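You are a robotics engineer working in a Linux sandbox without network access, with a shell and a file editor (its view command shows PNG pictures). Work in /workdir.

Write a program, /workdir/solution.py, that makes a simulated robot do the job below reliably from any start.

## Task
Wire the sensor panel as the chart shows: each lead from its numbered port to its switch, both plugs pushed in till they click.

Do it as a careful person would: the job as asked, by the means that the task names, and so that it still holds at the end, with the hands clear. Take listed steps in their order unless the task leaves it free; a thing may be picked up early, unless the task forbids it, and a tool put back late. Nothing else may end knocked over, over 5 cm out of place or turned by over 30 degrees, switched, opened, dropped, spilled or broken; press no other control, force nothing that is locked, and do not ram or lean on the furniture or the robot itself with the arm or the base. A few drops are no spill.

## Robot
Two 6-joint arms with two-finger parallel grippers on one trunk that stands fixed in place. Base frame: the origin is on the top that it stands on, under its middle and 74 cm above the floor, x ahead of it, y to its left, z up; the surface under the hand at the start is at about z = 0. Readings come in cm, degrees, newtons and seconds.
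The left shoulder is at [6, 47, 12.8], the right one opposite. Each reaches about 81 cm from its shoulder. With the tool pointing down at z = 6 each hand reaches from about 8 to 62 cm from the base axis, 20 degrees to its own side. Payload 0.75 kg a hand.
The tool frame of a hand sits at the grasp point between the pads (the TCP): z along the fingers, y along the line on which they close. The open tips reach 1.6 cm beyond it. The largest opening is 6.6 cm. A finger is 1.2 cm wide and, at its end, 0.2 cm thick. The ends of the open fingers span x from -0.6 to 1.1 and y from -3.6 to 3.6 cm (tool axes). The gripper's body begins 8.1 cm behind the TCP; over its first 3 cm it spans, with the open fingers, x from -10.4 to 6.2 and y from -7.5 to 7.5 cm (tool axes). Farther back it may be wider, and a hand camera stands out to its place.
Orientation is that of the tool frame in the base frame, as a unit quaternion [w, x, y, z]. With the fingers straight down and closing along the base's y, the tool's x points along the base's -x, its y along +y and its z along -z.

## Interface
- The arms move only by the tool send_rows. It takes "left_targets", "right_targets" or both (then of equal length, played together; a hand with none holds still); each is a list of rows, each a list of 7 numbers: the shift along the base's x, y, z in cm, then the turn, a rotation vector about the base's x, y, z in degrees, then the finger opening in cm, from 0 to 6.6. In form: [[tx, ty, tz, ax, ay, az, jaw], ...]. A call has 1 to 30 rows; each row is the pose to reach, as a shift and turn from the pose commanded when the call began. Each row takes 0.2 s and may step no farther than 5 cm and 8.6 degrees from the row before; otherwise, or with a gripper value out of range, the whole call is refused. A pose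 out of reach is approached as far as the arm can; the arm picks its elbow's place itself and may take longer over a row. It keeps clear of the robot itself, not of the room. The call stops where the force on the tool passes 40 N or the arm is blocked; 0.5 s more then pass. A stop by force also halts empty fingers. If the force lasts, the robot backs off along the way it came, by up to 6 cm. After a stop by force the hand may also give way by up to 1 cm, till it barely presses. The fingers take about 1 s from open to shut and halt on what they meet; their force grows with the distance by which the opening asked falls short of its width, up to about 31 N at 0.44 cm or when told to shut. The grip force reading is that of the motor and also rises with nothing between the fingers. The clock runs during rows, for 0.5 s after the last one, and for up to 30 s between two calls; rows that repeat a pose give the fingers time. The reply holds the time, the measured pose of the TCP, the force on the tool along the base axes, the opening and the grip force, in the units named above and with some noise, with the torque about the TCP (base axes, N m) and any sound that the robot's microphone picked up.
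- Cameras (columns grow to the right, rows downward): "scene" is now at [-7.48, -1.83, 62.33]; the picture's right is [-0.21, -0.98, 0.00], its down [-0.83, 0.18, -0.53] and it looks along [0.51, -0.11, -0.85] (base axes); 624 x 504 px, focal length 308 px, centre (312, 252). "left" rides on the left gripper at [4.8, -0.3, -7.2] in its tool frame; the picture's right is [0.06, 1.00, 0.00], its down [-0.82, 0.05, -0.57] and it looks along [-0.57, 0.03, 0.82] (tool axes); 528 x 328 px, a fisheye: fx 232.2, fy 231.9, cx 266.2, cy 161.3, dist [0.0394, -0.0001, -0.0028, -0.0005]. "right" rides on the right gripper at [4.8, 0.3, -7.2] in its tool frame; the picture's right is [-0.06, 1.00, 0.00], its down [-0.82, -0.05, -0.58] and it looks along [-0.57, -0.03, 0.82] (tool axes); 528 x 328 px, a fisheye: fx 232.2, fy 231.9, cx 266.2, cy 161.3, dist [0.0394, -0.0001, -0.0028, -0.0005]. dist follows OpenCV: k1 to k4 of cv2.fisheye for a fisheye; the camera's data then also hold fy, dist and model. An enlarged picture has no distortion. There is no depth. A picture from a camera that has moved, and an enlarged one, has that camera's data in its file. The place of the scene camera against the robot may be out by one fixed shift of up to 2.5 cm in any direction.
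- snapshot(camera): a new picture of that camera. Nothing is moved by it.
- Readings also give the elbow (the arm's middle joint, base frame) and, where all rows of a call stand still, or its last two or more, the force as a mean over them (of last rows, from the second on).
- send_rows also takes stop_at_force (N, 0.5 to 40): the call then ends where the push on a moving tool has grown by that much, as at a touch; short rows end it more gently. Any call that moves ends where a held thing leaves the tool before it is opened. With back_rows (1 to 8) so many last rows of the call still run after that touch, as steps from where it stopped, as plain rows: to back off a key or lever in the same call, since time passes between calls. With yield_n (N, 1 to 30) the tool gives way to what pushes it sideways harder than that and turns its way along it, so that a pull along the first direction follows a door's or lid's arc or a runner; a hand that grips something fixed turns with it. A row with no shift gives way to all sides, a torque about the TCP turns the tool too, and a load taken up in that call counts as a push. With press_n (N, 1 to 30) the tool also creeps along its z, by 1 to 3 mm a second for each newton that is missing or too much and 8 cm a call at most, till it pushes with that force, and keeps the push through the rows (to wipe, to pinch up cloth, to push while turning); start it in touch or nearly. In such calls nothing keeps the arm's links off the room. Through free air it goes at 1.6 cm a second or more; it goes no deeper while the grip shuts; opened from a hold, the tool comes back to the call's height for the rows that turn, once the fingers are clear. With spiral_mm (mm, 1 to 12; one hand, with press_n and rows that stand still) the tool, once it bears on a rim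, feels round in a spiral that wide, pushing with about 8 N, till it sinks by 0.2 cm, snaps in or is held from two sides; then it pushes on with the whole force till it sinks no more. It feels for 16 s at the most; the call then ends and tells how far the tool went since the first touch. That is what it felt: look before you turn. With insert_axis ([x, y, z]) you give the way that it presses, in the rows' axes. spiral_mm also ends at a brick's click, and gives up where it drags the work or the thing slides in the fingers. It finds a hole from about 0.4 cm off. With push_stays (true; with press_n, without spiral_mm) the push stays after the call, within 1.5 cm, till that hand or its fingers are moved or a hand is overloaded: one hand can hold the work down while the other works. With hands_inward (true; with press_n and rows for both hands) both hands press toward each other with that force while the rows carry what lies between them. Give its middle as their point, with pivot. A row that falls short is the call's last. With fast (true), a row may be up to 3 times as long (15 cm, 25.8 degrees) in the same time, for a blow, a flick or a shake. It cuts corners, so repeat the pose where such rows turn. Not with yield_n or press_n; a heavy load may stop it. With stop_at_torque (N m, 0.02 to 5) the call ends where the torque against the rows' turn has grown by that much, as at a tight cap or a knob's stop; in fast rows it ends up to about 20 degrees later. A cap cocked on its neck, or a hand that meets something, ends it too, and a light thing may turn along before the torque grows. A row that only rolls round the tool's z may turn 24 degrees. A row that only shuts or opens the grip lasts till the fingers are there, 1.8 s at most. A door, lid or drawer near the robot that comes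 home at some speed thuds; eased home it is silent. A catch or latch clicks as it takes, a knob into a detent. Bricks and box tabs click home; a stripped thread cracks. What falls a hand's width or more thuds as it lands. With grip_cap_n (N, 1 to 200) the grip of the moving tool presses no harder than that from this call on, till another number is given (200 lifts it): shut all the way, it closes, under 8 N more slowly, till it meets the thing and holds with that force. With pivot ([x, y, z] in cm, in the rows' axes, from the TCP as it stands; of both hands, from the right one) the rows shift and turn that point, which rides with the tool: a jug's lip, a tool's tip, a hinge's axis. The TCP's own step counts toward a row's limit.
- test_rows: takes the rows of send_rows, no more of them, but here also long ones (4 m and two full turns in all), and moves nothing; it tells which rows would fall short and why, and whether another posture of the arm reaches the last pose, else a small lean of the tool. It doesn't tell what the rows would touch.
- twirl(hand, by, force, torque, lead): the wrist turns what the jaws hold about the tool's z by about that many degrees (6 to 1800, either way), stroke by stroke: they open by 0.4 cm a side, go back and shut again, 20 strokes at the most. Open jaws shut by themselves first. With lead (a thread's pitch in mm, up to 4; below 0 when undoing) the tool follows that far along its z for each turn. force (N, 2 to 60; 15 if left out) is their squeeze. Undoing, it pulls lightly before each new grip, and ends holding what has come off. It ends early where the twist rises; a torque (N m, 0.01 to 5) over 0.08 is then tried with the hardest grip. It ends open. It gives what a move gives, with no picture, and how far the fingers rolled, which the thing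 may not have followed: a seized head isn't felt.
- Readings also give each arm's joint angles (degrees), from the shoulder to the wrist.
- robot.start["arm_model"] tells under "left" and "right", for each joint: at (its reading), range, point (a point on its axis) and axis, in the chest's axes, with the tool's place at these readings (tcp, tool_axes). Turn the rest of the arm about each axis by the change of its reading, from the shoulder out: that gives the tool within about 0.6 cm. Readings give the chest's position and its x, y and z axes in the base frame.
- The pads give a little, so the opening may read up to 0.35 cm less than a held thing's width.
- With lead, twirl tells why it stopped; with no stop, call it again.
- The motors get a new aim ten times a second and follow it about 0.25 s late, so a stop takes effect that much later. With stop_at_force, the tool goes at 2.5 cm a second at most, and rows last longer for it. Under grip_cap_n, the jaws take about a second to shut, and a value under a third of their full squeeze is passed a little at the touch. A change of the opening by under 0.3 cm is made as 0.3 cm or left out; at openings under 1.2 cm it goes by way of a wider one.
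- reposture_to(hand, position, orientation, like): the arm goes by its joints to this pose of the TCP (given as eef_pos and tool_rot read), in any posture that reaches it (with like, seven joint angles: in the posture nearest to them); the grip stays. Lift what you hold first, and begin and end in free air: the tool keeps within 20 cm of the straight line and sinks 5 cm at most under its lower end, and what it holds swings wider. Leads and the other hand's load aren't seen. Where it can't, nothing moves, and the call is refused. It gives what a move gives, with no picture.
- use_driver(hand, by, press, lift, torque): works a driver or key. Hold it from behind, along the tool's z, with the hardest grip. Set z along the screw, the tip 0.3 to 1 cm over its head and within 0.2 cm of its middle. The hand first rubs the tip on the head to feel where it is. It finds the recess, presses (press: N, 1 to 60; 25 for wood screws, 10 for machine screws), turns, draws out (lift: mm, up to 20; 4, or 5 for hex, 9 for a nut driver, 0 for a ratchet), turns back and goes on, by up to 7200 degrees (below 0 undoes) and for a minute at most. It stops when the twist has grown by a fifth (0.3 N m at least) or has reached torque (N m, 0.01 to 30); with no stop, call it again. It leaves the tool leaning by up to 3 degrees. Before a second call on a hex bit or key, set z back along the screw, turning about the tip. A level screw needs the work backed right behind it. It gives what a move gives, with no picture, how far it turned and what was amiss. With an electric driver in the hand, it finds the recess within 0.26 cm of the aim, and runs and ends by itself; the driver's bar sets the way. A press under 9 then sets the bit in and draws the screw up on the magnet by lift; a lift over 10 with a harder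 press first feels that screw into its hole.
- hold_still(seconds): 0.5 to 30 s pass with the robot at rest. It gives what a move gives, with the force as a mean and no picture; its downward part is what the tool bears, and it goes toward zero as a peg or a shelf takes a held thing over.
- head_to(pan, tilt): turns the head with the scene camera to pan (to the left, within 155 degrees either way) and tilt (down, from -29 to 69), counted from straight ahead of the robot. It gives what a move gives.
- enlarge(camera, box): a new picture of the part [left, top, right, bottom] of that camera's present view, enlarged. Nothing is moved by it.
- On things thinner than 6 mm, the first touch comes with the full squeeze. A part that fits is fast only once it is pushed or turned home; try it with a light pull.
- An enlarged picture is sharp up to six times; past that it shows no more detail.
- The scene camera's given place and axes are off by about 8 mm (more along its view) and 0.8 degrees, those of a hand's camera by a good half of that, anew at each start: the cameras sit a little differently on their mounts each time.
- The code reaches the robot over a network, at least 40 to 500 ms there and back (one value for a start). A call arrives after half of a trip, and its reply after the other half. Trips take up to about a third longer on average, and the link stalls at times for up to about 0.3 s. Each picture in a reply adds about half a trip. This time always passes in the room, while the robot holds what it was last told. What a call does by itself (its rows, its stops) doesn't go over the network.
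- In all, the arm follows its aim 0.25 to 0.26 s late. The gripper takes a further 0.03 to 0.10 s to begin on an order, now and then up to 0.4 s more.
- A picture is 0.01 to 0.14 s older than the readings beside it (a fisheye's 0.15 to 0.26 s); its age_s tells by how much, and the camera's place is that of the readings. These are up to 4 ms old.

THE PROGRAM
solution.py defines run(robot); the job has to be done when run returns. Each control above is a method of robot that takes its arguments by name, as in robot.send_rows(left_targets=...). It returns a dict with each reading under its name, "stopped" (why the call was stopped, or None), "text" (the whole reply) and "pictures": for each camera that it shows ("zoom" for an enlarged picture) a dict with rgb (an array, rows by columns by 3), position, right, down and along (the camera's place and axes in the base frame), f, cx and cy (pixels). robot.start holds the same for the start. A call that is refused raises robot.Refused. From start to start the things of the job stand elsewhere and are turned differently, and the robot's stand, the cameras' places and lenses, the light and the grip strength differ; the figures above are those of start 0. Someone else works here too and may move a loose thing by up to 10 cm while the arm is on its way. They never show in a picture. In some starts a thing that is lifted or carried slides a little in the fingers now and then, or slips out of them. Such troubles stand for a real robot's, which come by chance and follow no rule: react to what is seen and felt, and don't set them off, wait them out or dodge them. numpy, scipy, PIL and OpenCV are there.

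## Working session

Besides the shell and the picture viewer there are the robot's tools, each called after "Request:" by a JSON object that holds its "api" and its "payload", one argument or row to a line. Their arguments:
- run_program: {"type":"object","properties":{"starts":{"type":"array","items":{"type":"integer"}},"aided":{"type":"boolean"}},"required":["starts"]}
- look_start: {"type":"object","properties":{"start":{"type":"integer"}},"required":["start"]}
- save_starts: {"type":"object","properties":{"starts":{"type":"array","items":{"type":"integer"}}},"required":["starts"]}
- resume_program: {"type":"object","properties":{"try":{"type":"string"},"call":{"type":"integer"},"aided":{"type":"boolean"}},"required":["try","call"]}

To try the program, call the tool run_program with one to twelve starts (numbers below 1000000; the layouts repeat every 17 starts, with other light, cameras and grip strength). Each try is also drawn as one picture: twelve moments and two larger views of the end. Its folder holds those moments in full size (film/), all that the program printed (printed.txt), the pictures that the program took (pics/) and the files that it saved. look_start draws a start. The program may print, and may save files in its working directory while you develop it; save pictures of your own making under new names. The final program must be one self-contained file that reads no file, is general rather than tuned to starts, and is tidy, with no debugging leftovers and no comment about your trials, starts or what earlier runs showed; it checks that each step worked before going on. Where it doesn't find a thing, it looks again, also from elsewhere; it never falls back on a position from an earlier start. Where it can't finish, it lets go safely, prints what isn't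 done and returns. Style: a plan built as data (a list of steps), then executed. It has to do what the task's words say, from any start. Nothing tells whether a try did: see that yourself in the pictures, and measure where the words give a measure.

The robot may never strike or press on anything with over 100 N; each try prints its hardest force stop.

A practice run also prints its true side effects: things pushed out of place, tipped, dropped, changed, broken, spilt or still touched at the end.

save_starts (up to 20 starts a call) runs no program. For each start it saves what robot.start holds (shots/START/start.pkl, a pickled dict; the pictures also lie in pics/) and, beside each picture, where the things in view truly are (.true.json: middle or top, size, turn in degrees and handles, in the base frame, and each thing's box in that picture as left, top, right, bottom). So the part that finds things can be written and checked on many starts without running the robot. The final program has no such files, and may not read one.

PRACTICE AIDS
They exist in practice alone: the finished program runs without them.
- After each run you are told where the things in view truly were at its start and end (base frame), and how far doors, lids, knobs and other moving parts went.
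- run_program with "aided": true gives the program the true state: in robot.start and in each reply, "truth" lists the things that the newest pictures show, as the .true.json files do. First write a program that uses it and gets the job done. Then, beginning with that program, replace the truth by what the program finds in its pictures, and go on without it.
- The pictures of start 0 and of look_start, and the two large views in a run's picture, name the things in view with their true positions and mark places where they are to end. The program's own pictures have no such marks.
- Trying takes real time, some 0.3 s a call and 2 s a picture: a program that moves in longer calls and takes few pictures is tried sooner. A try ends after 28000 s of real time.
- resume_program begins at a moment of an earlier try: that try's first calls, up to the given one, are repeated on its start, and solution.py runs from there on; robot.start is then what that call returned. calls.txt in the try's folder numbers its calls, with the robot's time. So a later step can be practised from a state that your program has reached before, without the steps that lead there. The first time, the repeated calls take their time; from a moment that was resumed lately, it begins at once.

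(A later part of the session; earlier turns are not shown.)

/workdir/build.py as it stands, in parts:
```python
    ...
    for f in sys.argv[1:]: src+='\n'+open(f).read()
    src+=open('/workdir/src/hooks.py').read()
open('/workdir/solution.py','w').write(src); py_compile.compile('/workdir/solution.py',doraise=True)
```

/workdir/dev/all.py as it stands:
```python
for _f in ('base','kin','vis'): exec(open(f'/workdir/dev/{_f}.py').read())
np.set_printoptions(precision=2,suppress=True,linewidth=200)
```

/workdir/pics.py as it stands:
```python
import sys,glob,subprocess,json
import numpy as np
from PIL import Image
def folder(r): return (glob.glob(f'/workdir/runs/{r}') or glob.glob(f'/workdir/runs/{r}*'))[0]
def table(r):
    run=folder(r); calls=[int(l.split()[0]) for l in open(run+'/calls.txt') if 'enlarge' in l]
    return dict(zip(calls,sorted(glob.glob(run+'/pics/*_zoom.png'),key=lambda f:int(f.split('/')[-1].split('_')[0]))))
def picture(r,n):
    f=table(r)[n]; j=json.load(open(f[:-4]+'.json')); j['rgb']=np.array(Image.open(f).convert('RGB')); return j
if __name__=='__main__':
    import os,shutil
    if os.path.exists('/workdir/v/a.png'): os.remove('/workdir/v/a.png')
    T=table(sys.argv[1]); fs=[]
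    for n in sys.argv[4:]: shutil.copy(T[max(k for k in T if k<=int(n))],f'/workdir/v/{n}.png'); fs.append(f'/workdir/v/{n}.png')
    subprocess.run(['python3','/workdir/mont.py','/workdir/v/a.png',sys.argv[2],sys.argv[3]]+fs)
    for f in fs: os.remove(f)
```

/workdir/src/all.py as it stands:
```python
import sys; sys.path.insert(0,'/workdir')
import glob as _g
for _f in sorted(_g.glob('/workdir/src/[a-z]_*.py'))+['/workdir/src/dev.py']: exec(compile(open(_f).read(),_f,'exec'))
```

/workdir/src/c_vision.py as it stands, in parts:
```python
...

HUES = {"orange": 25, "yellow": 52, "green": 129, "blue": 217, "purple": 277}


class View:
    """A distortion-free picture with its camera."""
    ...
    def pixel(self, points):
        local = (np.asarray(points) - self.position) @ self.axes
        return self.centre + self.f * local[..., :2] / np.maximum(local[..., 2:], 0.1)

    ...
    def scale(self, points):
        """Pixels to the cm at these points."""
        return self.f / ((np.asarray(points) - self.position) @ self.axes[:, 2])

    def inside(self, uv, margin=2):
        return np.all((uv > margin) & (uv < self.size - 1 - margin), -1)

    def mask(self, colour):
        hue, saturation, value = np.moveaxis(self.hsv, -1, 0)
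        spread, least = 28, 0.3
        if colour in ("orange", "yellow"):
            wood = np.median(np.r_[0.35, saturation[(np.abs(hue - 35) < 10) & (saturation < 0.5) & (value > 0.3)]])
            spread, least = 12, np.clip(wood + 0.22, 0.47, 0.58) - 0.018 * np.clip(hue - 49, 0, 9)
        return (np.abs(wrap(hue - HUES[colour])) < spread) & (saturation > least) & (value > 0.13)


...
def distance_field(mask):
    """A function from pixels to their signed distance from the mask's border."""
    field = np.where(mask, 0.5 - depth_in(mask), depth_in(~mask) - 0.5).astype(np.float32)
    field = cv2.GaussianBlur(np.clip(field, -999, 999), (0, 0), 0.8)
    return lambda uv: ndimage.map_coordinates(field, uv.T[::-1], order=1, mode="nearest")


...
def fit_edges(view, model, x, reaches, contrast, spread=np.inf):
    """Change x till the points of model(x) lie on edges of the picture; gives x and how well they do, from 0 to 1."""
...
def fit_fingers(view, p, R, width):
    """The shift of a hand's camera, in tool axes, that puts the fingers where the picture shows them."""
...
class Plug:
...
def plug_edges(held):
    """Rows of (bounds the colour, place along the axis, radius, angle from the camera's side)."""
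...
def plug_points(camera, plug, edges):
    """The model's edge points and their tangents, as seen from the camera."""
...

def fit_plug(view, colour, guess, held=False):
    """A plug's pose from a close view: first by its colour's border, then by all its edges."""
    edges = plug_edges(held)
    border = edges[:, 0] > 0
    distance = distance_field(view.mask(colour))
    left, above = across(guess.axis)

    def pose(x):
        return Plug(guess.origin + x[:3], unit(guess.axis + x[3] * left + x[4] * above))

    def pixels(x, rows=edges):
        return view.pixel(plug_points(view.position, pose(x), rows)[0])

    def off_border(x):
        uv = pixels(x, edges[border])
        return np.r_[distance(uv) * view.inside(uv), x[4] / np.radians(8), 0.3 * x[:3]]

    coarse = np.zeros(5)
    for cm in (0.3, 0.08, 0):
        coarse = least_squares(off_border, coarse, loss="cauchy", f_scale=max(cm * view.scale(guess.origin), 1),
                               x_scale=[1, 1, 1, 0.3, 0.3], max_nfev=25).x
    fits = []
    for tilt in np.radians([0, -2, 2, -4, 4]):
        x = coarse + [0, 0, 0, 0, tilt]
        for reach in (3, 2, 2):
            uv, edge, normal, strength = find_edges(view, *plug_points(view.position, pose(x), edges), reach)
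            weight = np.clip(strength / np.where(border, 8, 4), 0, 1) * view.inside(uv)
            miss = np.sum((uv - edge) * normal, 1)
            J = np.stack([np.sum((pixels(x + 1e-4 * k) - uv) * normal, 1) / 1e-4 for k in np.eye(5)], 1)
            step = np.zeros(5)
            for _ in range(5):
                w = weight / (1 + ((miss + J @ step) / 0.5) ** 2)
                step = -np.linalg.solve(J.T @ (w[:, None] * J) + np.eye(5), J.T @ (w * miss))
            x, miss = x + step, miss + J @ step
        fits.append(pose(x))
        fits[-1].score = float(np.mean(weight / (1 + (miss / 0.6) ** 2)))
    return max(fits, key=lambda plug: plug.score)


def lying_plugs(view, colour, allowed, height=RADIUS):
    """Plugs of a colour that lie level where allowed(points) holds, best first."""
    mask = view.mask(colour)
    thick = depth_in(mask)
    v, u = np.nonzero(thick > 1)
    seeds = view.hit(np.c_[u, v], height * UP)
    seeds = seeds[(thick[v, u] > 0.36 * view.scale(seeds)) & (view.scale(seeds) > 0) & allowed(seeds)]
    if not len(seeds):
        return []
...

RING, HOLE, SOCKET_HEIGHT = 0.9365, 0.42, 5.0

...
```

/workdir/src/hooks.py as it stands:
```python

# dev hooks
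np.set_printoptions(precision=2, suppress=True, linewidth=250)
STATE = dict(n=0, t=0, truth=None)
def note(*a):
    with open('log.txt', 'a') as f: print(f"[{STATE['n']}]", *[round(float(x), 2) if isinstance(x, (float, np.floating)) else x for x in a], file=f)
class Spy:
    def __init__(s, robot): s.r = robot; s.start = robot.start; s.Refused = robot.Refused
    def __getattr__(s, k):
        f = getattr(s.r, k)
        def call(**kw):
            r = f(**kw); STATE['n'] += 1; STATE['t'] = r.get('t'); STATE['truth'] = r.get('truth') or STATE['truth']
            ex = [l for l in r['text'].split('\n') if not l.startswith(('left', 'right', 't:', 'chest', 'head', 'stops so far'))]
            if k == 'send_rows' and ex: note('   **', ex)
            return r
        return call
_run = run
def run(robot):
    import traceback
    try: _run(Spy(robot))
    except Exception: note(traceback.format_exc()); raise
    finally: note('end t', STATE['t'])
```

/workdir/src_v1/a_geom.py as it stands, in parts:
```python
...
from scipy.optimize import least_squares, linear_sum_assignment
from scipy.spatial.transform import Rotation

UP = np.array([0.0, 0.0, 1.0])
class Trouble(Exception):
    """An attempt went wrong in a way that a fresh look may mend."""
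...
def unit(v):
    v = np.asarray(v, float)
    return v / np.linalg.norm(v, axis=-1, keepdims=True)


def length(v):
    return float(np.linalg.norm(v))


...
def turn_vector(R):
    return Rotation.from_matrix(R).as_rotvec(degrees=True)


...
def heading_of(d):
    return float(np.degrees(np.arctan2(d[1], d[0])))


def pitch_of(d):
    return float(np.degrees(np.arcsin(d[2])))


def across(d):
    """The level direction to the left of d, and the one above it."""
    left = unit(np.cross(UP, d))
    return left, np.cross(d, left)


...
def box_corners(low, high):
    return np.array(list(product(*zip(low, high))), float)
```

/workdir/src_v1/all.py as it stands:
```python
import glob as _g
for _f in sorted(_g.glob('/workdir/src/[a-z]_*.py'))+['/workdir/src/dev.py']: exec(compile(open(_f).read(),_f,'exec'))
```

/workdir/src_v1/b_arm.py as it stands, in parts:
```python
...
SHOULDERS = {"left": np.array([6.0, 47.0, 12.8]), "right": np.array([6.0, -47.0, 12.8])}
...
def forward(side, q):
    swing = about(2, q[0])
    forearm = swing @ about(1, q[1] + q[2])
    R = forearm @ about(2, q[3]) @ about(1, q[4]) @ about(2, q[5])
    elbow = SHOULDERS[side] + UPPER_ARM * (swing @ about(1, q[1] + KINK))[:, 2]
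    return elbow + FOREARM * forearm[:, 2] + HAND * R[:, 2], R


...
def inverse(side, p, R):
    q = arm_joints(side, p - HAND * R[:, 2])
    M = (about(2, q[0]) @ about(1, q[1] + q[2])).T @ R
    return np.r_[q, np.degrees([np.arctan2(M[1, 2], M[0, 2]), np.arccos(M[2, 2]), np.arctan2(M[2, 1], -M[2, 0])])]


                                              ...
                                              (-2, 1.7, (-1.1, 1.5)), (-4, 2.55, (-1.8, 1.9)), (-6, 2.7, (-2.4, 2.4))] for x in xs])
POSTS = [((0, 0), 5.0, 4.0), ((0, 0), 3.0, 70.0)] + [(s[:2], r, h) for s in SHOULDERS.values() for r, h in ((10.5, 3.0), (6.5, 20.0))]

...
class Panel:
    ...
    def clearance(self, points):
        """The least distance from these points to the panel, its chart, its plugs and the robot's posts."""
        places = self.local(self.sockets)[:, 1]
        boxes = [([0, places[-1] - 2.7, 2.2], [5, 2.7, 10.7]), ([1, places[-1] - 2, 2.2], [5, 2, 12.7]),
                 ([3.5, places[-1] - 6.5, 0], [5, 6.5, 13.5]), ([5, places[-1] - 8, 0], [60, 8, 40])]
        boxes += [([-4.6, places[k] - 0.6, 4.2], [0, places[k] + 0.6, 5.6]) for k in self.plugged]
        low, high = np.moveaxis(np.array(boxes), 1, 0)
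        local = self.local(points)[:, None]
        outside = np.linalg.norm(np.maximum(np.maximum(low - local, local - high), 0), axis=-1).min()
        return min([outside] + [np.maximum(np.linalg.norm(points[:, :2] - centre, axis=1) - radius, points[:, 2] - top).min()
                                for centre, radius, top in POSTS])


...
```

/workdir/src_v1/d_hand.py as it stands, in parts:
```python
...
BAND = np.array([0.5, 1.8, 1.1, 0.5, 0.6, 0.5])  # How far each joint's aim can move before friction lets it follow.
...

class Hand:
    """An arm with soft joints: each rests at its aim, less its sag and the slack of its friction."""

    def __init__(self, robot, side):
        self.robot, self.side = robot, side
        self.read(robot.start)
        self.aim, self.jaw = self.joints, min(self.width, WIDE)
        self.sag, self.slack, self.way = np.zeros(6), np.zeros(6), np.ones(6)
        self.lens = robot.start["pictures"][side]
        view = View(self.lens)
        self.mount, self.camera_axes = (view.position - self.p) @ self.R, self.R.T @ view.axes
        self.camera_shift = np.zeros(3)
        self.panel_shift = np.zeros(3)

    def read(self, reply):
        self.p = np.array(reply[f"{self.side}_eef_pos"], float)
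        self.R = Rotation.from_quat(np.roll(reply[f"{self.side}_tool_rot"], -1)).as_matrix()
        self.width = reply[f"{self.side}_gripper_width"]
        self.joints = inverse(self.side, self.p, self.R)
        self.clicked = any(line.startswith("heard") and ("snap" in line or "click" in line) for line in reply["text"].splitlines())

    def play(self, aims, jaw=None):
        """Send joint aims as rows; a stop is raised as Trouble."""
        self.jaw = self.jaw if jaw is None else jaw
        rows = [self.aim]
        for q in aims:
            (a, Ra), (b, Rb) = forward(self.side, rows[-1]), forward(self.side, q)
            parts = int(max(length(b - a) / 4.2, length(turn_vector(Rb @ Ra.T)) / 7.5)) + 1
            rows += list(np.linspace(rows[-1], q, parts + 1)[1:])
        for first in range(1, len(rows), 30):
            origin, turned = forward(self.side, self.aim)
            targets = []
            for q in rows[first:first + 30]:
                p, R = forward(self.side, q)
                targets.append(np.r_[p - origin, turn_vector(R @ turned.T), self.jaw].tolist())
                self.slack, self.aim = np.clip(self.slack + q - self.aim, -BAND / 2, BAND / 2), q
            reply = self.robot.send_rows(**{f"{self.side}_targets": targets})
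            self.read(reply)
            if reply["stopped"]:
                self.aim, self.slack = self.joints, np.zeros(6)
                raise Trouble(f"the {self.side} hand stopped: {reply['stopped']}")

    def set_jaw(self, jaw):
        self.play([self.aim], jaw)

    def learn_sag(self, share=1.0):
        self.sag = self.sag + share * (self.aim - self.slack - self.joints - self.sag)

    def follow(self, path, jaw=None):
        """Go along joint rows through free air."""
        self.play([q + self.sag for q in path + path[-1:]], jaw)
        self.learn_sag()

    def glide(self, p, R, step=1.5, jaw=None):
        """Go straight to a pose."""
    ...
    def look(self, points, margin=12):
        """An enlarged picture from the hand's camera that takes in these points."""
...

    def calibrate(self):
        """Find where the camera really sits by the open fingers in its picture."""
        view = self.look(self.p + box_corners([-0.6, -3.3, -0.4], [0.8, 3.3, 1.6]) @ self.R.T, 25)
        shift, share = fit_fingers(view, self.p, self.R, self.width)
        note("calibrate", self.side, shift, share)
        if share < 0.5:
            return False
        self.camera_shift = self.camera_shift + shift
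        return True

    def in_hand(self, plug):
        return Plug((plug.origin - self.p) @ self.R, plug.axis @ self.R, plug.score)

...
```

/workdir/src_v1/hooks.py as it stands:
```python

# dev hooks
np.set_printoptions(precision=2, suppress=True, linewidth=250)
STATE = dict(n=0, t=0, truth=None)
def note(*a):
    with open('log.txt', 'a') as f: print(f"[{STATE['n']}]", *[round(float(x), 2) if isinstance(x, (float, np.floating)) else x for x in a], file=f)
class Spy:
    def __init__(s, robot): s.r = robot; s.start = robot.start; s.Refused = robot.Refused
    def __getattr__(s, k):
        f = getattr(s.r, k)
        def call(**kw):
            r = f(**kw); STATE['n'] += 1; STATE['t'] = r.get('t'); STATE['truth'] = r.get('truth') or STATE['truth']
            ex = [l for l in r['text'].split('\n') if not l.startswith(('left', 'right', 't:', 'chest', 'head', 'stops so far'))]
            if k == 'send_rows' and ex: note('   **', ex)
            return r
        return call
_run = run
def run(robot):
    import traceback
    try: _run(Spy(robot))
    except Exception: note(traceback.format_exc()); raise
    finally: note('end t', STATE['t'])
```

```bash
cd /workdir && python3 - <<'EOF'
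s=open('src/c_vision.py').read()
s=s.replace("RING, HOLE, SOCKET_HEIGHT = 0.9365, 0.42, 5.0","RING, HOLE, SOCKET_HEIGHT = 0.9365, 0.44, 5.0")
a=s.index('def fit_plug('); b=s.index('def lying_plugs(')
s=s[:a]+'''def fit_plug(view, colour, guess, held=False):
    """A plug's pose from a close view: first by its colour's border, then by all its edges."""
    edges = plug_edges(held)
    border = edges[:, 0] > 0
    mask, saturation = view.mask(colour), view.hsv[..., 1]
    if colour in WOODY and mask.any():
        mask &= saturation > 0.8 * np.median(saturation[mask])
    distance = distance_field(mask)
    left, above = across(guess.axis)

    def pose(x, score=0.0):
        return Plug(guess.origin + x[:3], unit(guess.axis + x[3] * left + x[4] * above), score)

    def model(x):
        return plug_points(view.position, pose(x), edges)

    def off_border(x):
        uv = view.pixel(model(x)[0][border])
        return np.r_[distance(uv) * view.inside(uv), x[4] / np.radians(10), 0.3 * x[:3]]

    def refined(x, reaches):
        return pose(*fit_edges(view, model, x, reaches, np.where(border, 8, 4)))

    coarse = np.zeros(5)
    for cm in (0.3, 0.08, 0):
        coarse = least_squares(off_border, coarse, loss="cauchy", f_scale=max(cm * view.scale(guess.origin), 1),
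                               x_scale=[1, 1, 1, 0.3, 0.3], max_nfev=25).x
    fits = [refined(coarse + [0, 0, 0, 0, tilt], (3, 2, 2)) for tilt in np.radians([0, -2, 2, -4, 4])]
    fits += [refined(start, (10, 6, 3, 2, 2)) for start in (coarse, np.zeros(5))]
    return max(fits, key=lambda plug: plug.score)


'''+s[b:]
s=s.replace('''        if colour in ("orange", "yellow"):''','''        if colour in WOODY:''')
s=s.replace('''"purple": 277}
''','''"purple": 277}
WOODY = ("orange", "yellow")
''')
open('src/c_vision.py','w').write(s)
EOF
cat > dev/t_p4.py <<'EOF'
exec(open('/workdir/src/all.py').read())
import pics,re,time
L=open('runs/017_start0/log.txt').read().split('\n'); col=None; prev=None
for l in L:
    m=re.match(r'\[(\d+)\] pick (\w+)',l)
    if m: col=m[2]; prev=None
    m=re.match(r'\[(\d+)\]    seen \[(.*?)\] (-?\d+) (-?\d+) (.*)',l)
    if m:
        n=int(m[1]); o=np.array(m[2].split(),float); v=View(pics.picture('017',n)); t=time.time()
        if prev is None:
            f=lying_plugs(v,col,lambda p:np.linalg.norm(p-o,axis=1)<5)
            if not f: print(n,'none'); continue
            r=fit_plug(v,col,f[0]); prev=r; old=m[5].split()[1]
        else: r=fit_plug(v,col,prev); old=m[5]
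        if r.score<0.72 or float(old)<0.7: print(n,col,r.origin,round(heading_of(r.axis)),round(pitch_of(r.axis)),round(r.score,2),'old',m[3],m[4],old,round(time.time()-t,2))
EOF
python3 dev/t_p4.py
```

```text
60 orange [ 30.83 -18.09   0.21] -88 -2 0.83 old -91 3 0.28 0.08
69 orange [ 30.82 -18.08   0.22] -88 -2 0.83 old -88 -3 0.36 0.1
230 green [22.19 10.2   1.28] 62 -1 0.7 old 62 -1 0.69 0.09
251 green [27.93 -4.16  0.79] -7 -4 0.71 old -7 -4 0.71 0.09
272 green [27.71 -4.75  0.86] -7 -2 0.69 old -7 -2 0.7 0.09
512 purple [ 28.85 -15.93   0.77] -36 -23 0.75 old -36 -21 0.4 0.09
659 purple [ 18.96 -41.34   0.3 ] -79 -3 0.36 old -79 -3 0.35 0.09
661 purple [ 18.95 -41.29   0.37] -79 -3 0.32 old -79 -3 0.32 0.1
```

```bash
cd /workdir && grep '\*\*' runs/017_start0/log.txt | cut -c1-330 | sed 's/^\[[0-9]*\]//' | sed 's/[0-9.]\+/N/g' | sort | uniq -c | sort -rn | head; grep -n "out of reach" runs/017_start0/log.txt | head -3 | cut -c1-400; python3 - <<'EOF'
import pickle,re,collections
D=pickle.load(open('runs/019_start0/self.pkl','rb'))
for k,v in collections.Counter(re.sub(r'[\d.]+','N',d[5])[:330] for d in D).most_common(5): print(v,repr(k))
EOF
```

```text
      2     ** ['heard: snap']
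      1     ** ['stopped in row N (right hand): the held thing left the tool; the commanded pose is now the measured one']
300 'every row is in reach'
70 "right hand would fall short: row N (row N: the arm would meet the robot's body; short by N cm and N degrees; no clear posture reaches the last pose from here)"
19 'right hand would fall short: row N, N (row N: joint N at its end (N is at the shoulder); short by N cm and N degrees; another posture of the arm reaches the last pose)'
14 "right hand would fall short: row N (row N: the arm would meet the robot's body; short by N cm and N degrees; no clear posture reaches the last pose from here; it does with the tool turned by [-N, N, N] degrees about the base axes)"
14 'right hand would fall short: row N, N, N (row N: joint N at its end (N is at the shoulder); short by N cm and N degrees; another posture of the arm reaches the last pose)'
```

```bash
cd /workdir && python3 - <<'EOF'
s=open('src/a_geom.py').read()
s=s.replace("from scipy.spatial.transform import Rotation\n","from scipy.sparse.csgraph import dijkstra\nfrom scipy.spatial.distance import cdist\nfrom scipy.spatial.transform import Rotation\n")
open('src/a_geom.py','w').write(s)

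s=open('src/b_arm.py').read()
s=s.replace("POSTS = [((0, 0), 5.0, 4.0), ((0, 0), 3.0, 70.0)] + [(s[:2], r, h) for s in SHOULDERS.values() for r, h in ((10.5, 3.0), (6.5, 20.0))]",
"POSTS = [((0, 0), 5.0, 4.0), ((0, 0), 3.0, 70.0)] + [(s[:2], r, h) for s in SHOULDERS.values() for r, h in ((10.5, 10.0), (7.5, 20.0))]")
s=s.replace("([5, places[-1] - 8, 0], [60, 8, 40])]","([6, places[-1] - 8, 0], [60, 4, 40])]")
open('src/b_arm.py','w').write(s)

s=open('src/d_hand.py').read()
a=s.index('    def read(self'); b=s.index('    def follow(')
s=s[:a]+'''    def read(self, reply):
        self.p = np.array(reply[f"{self.side}_eef_pos"], float)
        self.R = Rotation.from_quat(np.roll(reply[f"{self.side}_tool_rot"], -1)).as_matrix()
        self.width = reply[f"{self.side}_gripper_width"]
        self.joints = inverse(self.side, self.p, self.R)
        self.clicks += any(line.startswith("heard") and ("snap" in line or "click" in line) for line in reply["text"].splitlines())

    def targets(self, aims):
        """Joint aims as the argument of a call; the turn is counted on past half a circle."""
        origin, turned = forward(self.side, self.aim)
        rows, spin = [], np.zeros(3)
        for q in aims:
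            p, R = forward(self.side, q)
            short = turn_vector(R @ turned.T)
            spin = short if short @ spin > -90 ** 2 else short - 360 * unit(short)
            rows.append(np.r_[p - origin, spin, self.jaw].tolist())
        return {f"{self.side}_targets": rows}

    def can_follow(self, path):
        return "fall short" not in self.robot.test_rows(**self.targets(path[::-(len(path) // 30 + 1)][::-1]))["text"]

    def play(self, aims, jaw=None):
        """Send joint aims as rows; a stop is raised as Trouble."""
        self.jaw = self.jaw if jaw is None else jaw
        rows = []
        for last, q in zip([self.aim, *aims], aims):
            (a, Ra), (b, Rb) = forward(self.side, last), forward(self.side, q)
            parts = int(max(length(b - a) / 4.2, length(turn_vector(Rb @ Ra.T)) / 7.5)) + 1
            rows += list(np.linspace(last, q, parts + 1)[1:])
        for first in range(0, len(rows), 22):
            reply = self.robot.send_rows(**self.targets(rows[first:first + 22]))
            for q in rows[first:first + 22]:
                self.slack, self.aim = np.clip(self.slack + q - self.aim, -BAND / 2, BAND / 2), q
            self.read(reply)
            if reply["stopped"] or "out of reach" in reply["text"]:
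                self.aim, self.slack = self.joints, np.zeros(6)
                raise Trouble(reply["stopped"] or f"the {self.side} arm fell short")

    def set_jaw(self, jaw):
        self.play([self.aim], jaw)

    def learn_sag(self, share=1.0):
        self.sag = np.clip(self.sag + share * (self.aim - self.slack - self.joints - self.sag), -MOST_SAG, MOST_SAG)

'''+s[b:]
s=s.replace("        self.robot, self.side = robot, side\n","        self.robot, self.side, self.clicks = robot, side, 0\n")
s=s.replace("\n\n\nclass Hand:","\nMOST_SAG = np.array([2, 3, 3, 6, 4, 6])\n\n\nclass Hand:")
a=s.index('    def calibrate(self'); b=s.index('    def in_hand(')
s=s[:a]+'''    def find_fingers(self):
        """How well the open fingers fit their picture, and the shift of the camera that they show."""
        view = self.look(self.p + box_corners([-0.6, -3.3, -0.4], [0.8, 3.3, 1.6]) @ self.R.T, 25)
        shift, score = fit_fingers(view, self.p, self.R, self.width)
        note("calibrate", self.side, shift, score)
        return score, self.camera_shift + shift

    def touch_down(self, p, R):
        """Go to a pose just over the top, then on down till the fingertips rest on it."""
        self.glide(p, R, 0.5)
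        for depth in np.arange(0.3, 1.6, 0.3):
            self.play([inverse(self.side, p - depth * UP, R) + self.sag + self.slack] * 2)
            if self.p[2] > p[2] - depth + 0.2:
                return

'''+s[b:]
open('src/d_hand.py','w').write(s)

s=open('src/hooks.py').read()
s=s.replace("ex = [l for l in r['text'].split('\\n') if not l.startswith(('left', 'right', 't:', 'chest', 'head', 'stops so far'))]",
"ex = [l for l in r['text'].split('\\n') if not l.startswith(('left_', 'right_', 't:', 'chest', 'head ', 'stops so far', 'every row'))]")
s=s.replace("if k == 'send_rows' and ex","if k in ('send_rows', 'test_rows') and ex")
s=s.replace("STATE['t'] = r.get('t');","STATE['t'] = r.get('t', STATE['t']);")
open('src/hooks.py','w').write(s)
EOF
python3 - <<'EOF'
import pickle
d=pickle.load(open('/workdir/shots/0/start.pkl','rb')); print(d['text'][:900])
EOF
head -5 runs/019_start0/calls.txt; tail -3 runs/019_start0/calls.txt
```

```text
t: 0.0
left_eef_pos: [39.63, 46.97, 26.17]
left_tool_rot: [-0.007, 0.0, 1.0, 0.001]
left_force: [1.2, -0.7, -0.2]
left_moment: [0.03, 0.02, 0.01]
left_gripper_width: 6.6
left_finger_force: 0.0
left_joint angles: [0.1, -3.5, 0.0, 87.8, -0.1, 96.7, 0.1]
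left_elbow: [10.11, 47.02, 43.1]
right_eef_pos: [39.94, -44.91, 26.76]
right_tool_rot: [-0.007, -0.001, 1.0, 0.0]
right_force: [0.6, 0.5, 0.1]
right_moment: [0.04, -0.01, 0.01]
right_gripper_width: 6.6
right_finger_force: 0.1
right_joint angles: [3.5, -2.8, 0.0, 85.8, 0.0, 97.8, 3.4]
right_elbow: [10.51, -46.69, 43.08]
chest position: [0.01, 0.0, 12.79]
chest axes: [[1.0, 0.0, 0.0], [0.0, 1.0, 0.0], [0.0, 0.0, 1.0]]
head pan, tilt: [-12.2, 58.3]
1 1.5 s send_rows
2 3.0 s send_rows
3 3.3 s test_rows
4 3.5 s test_rows
5 3.8 s test_rows
500 128.9 s test_rows
501 129.1 s test_rows
502 129.4 s test_rows
```

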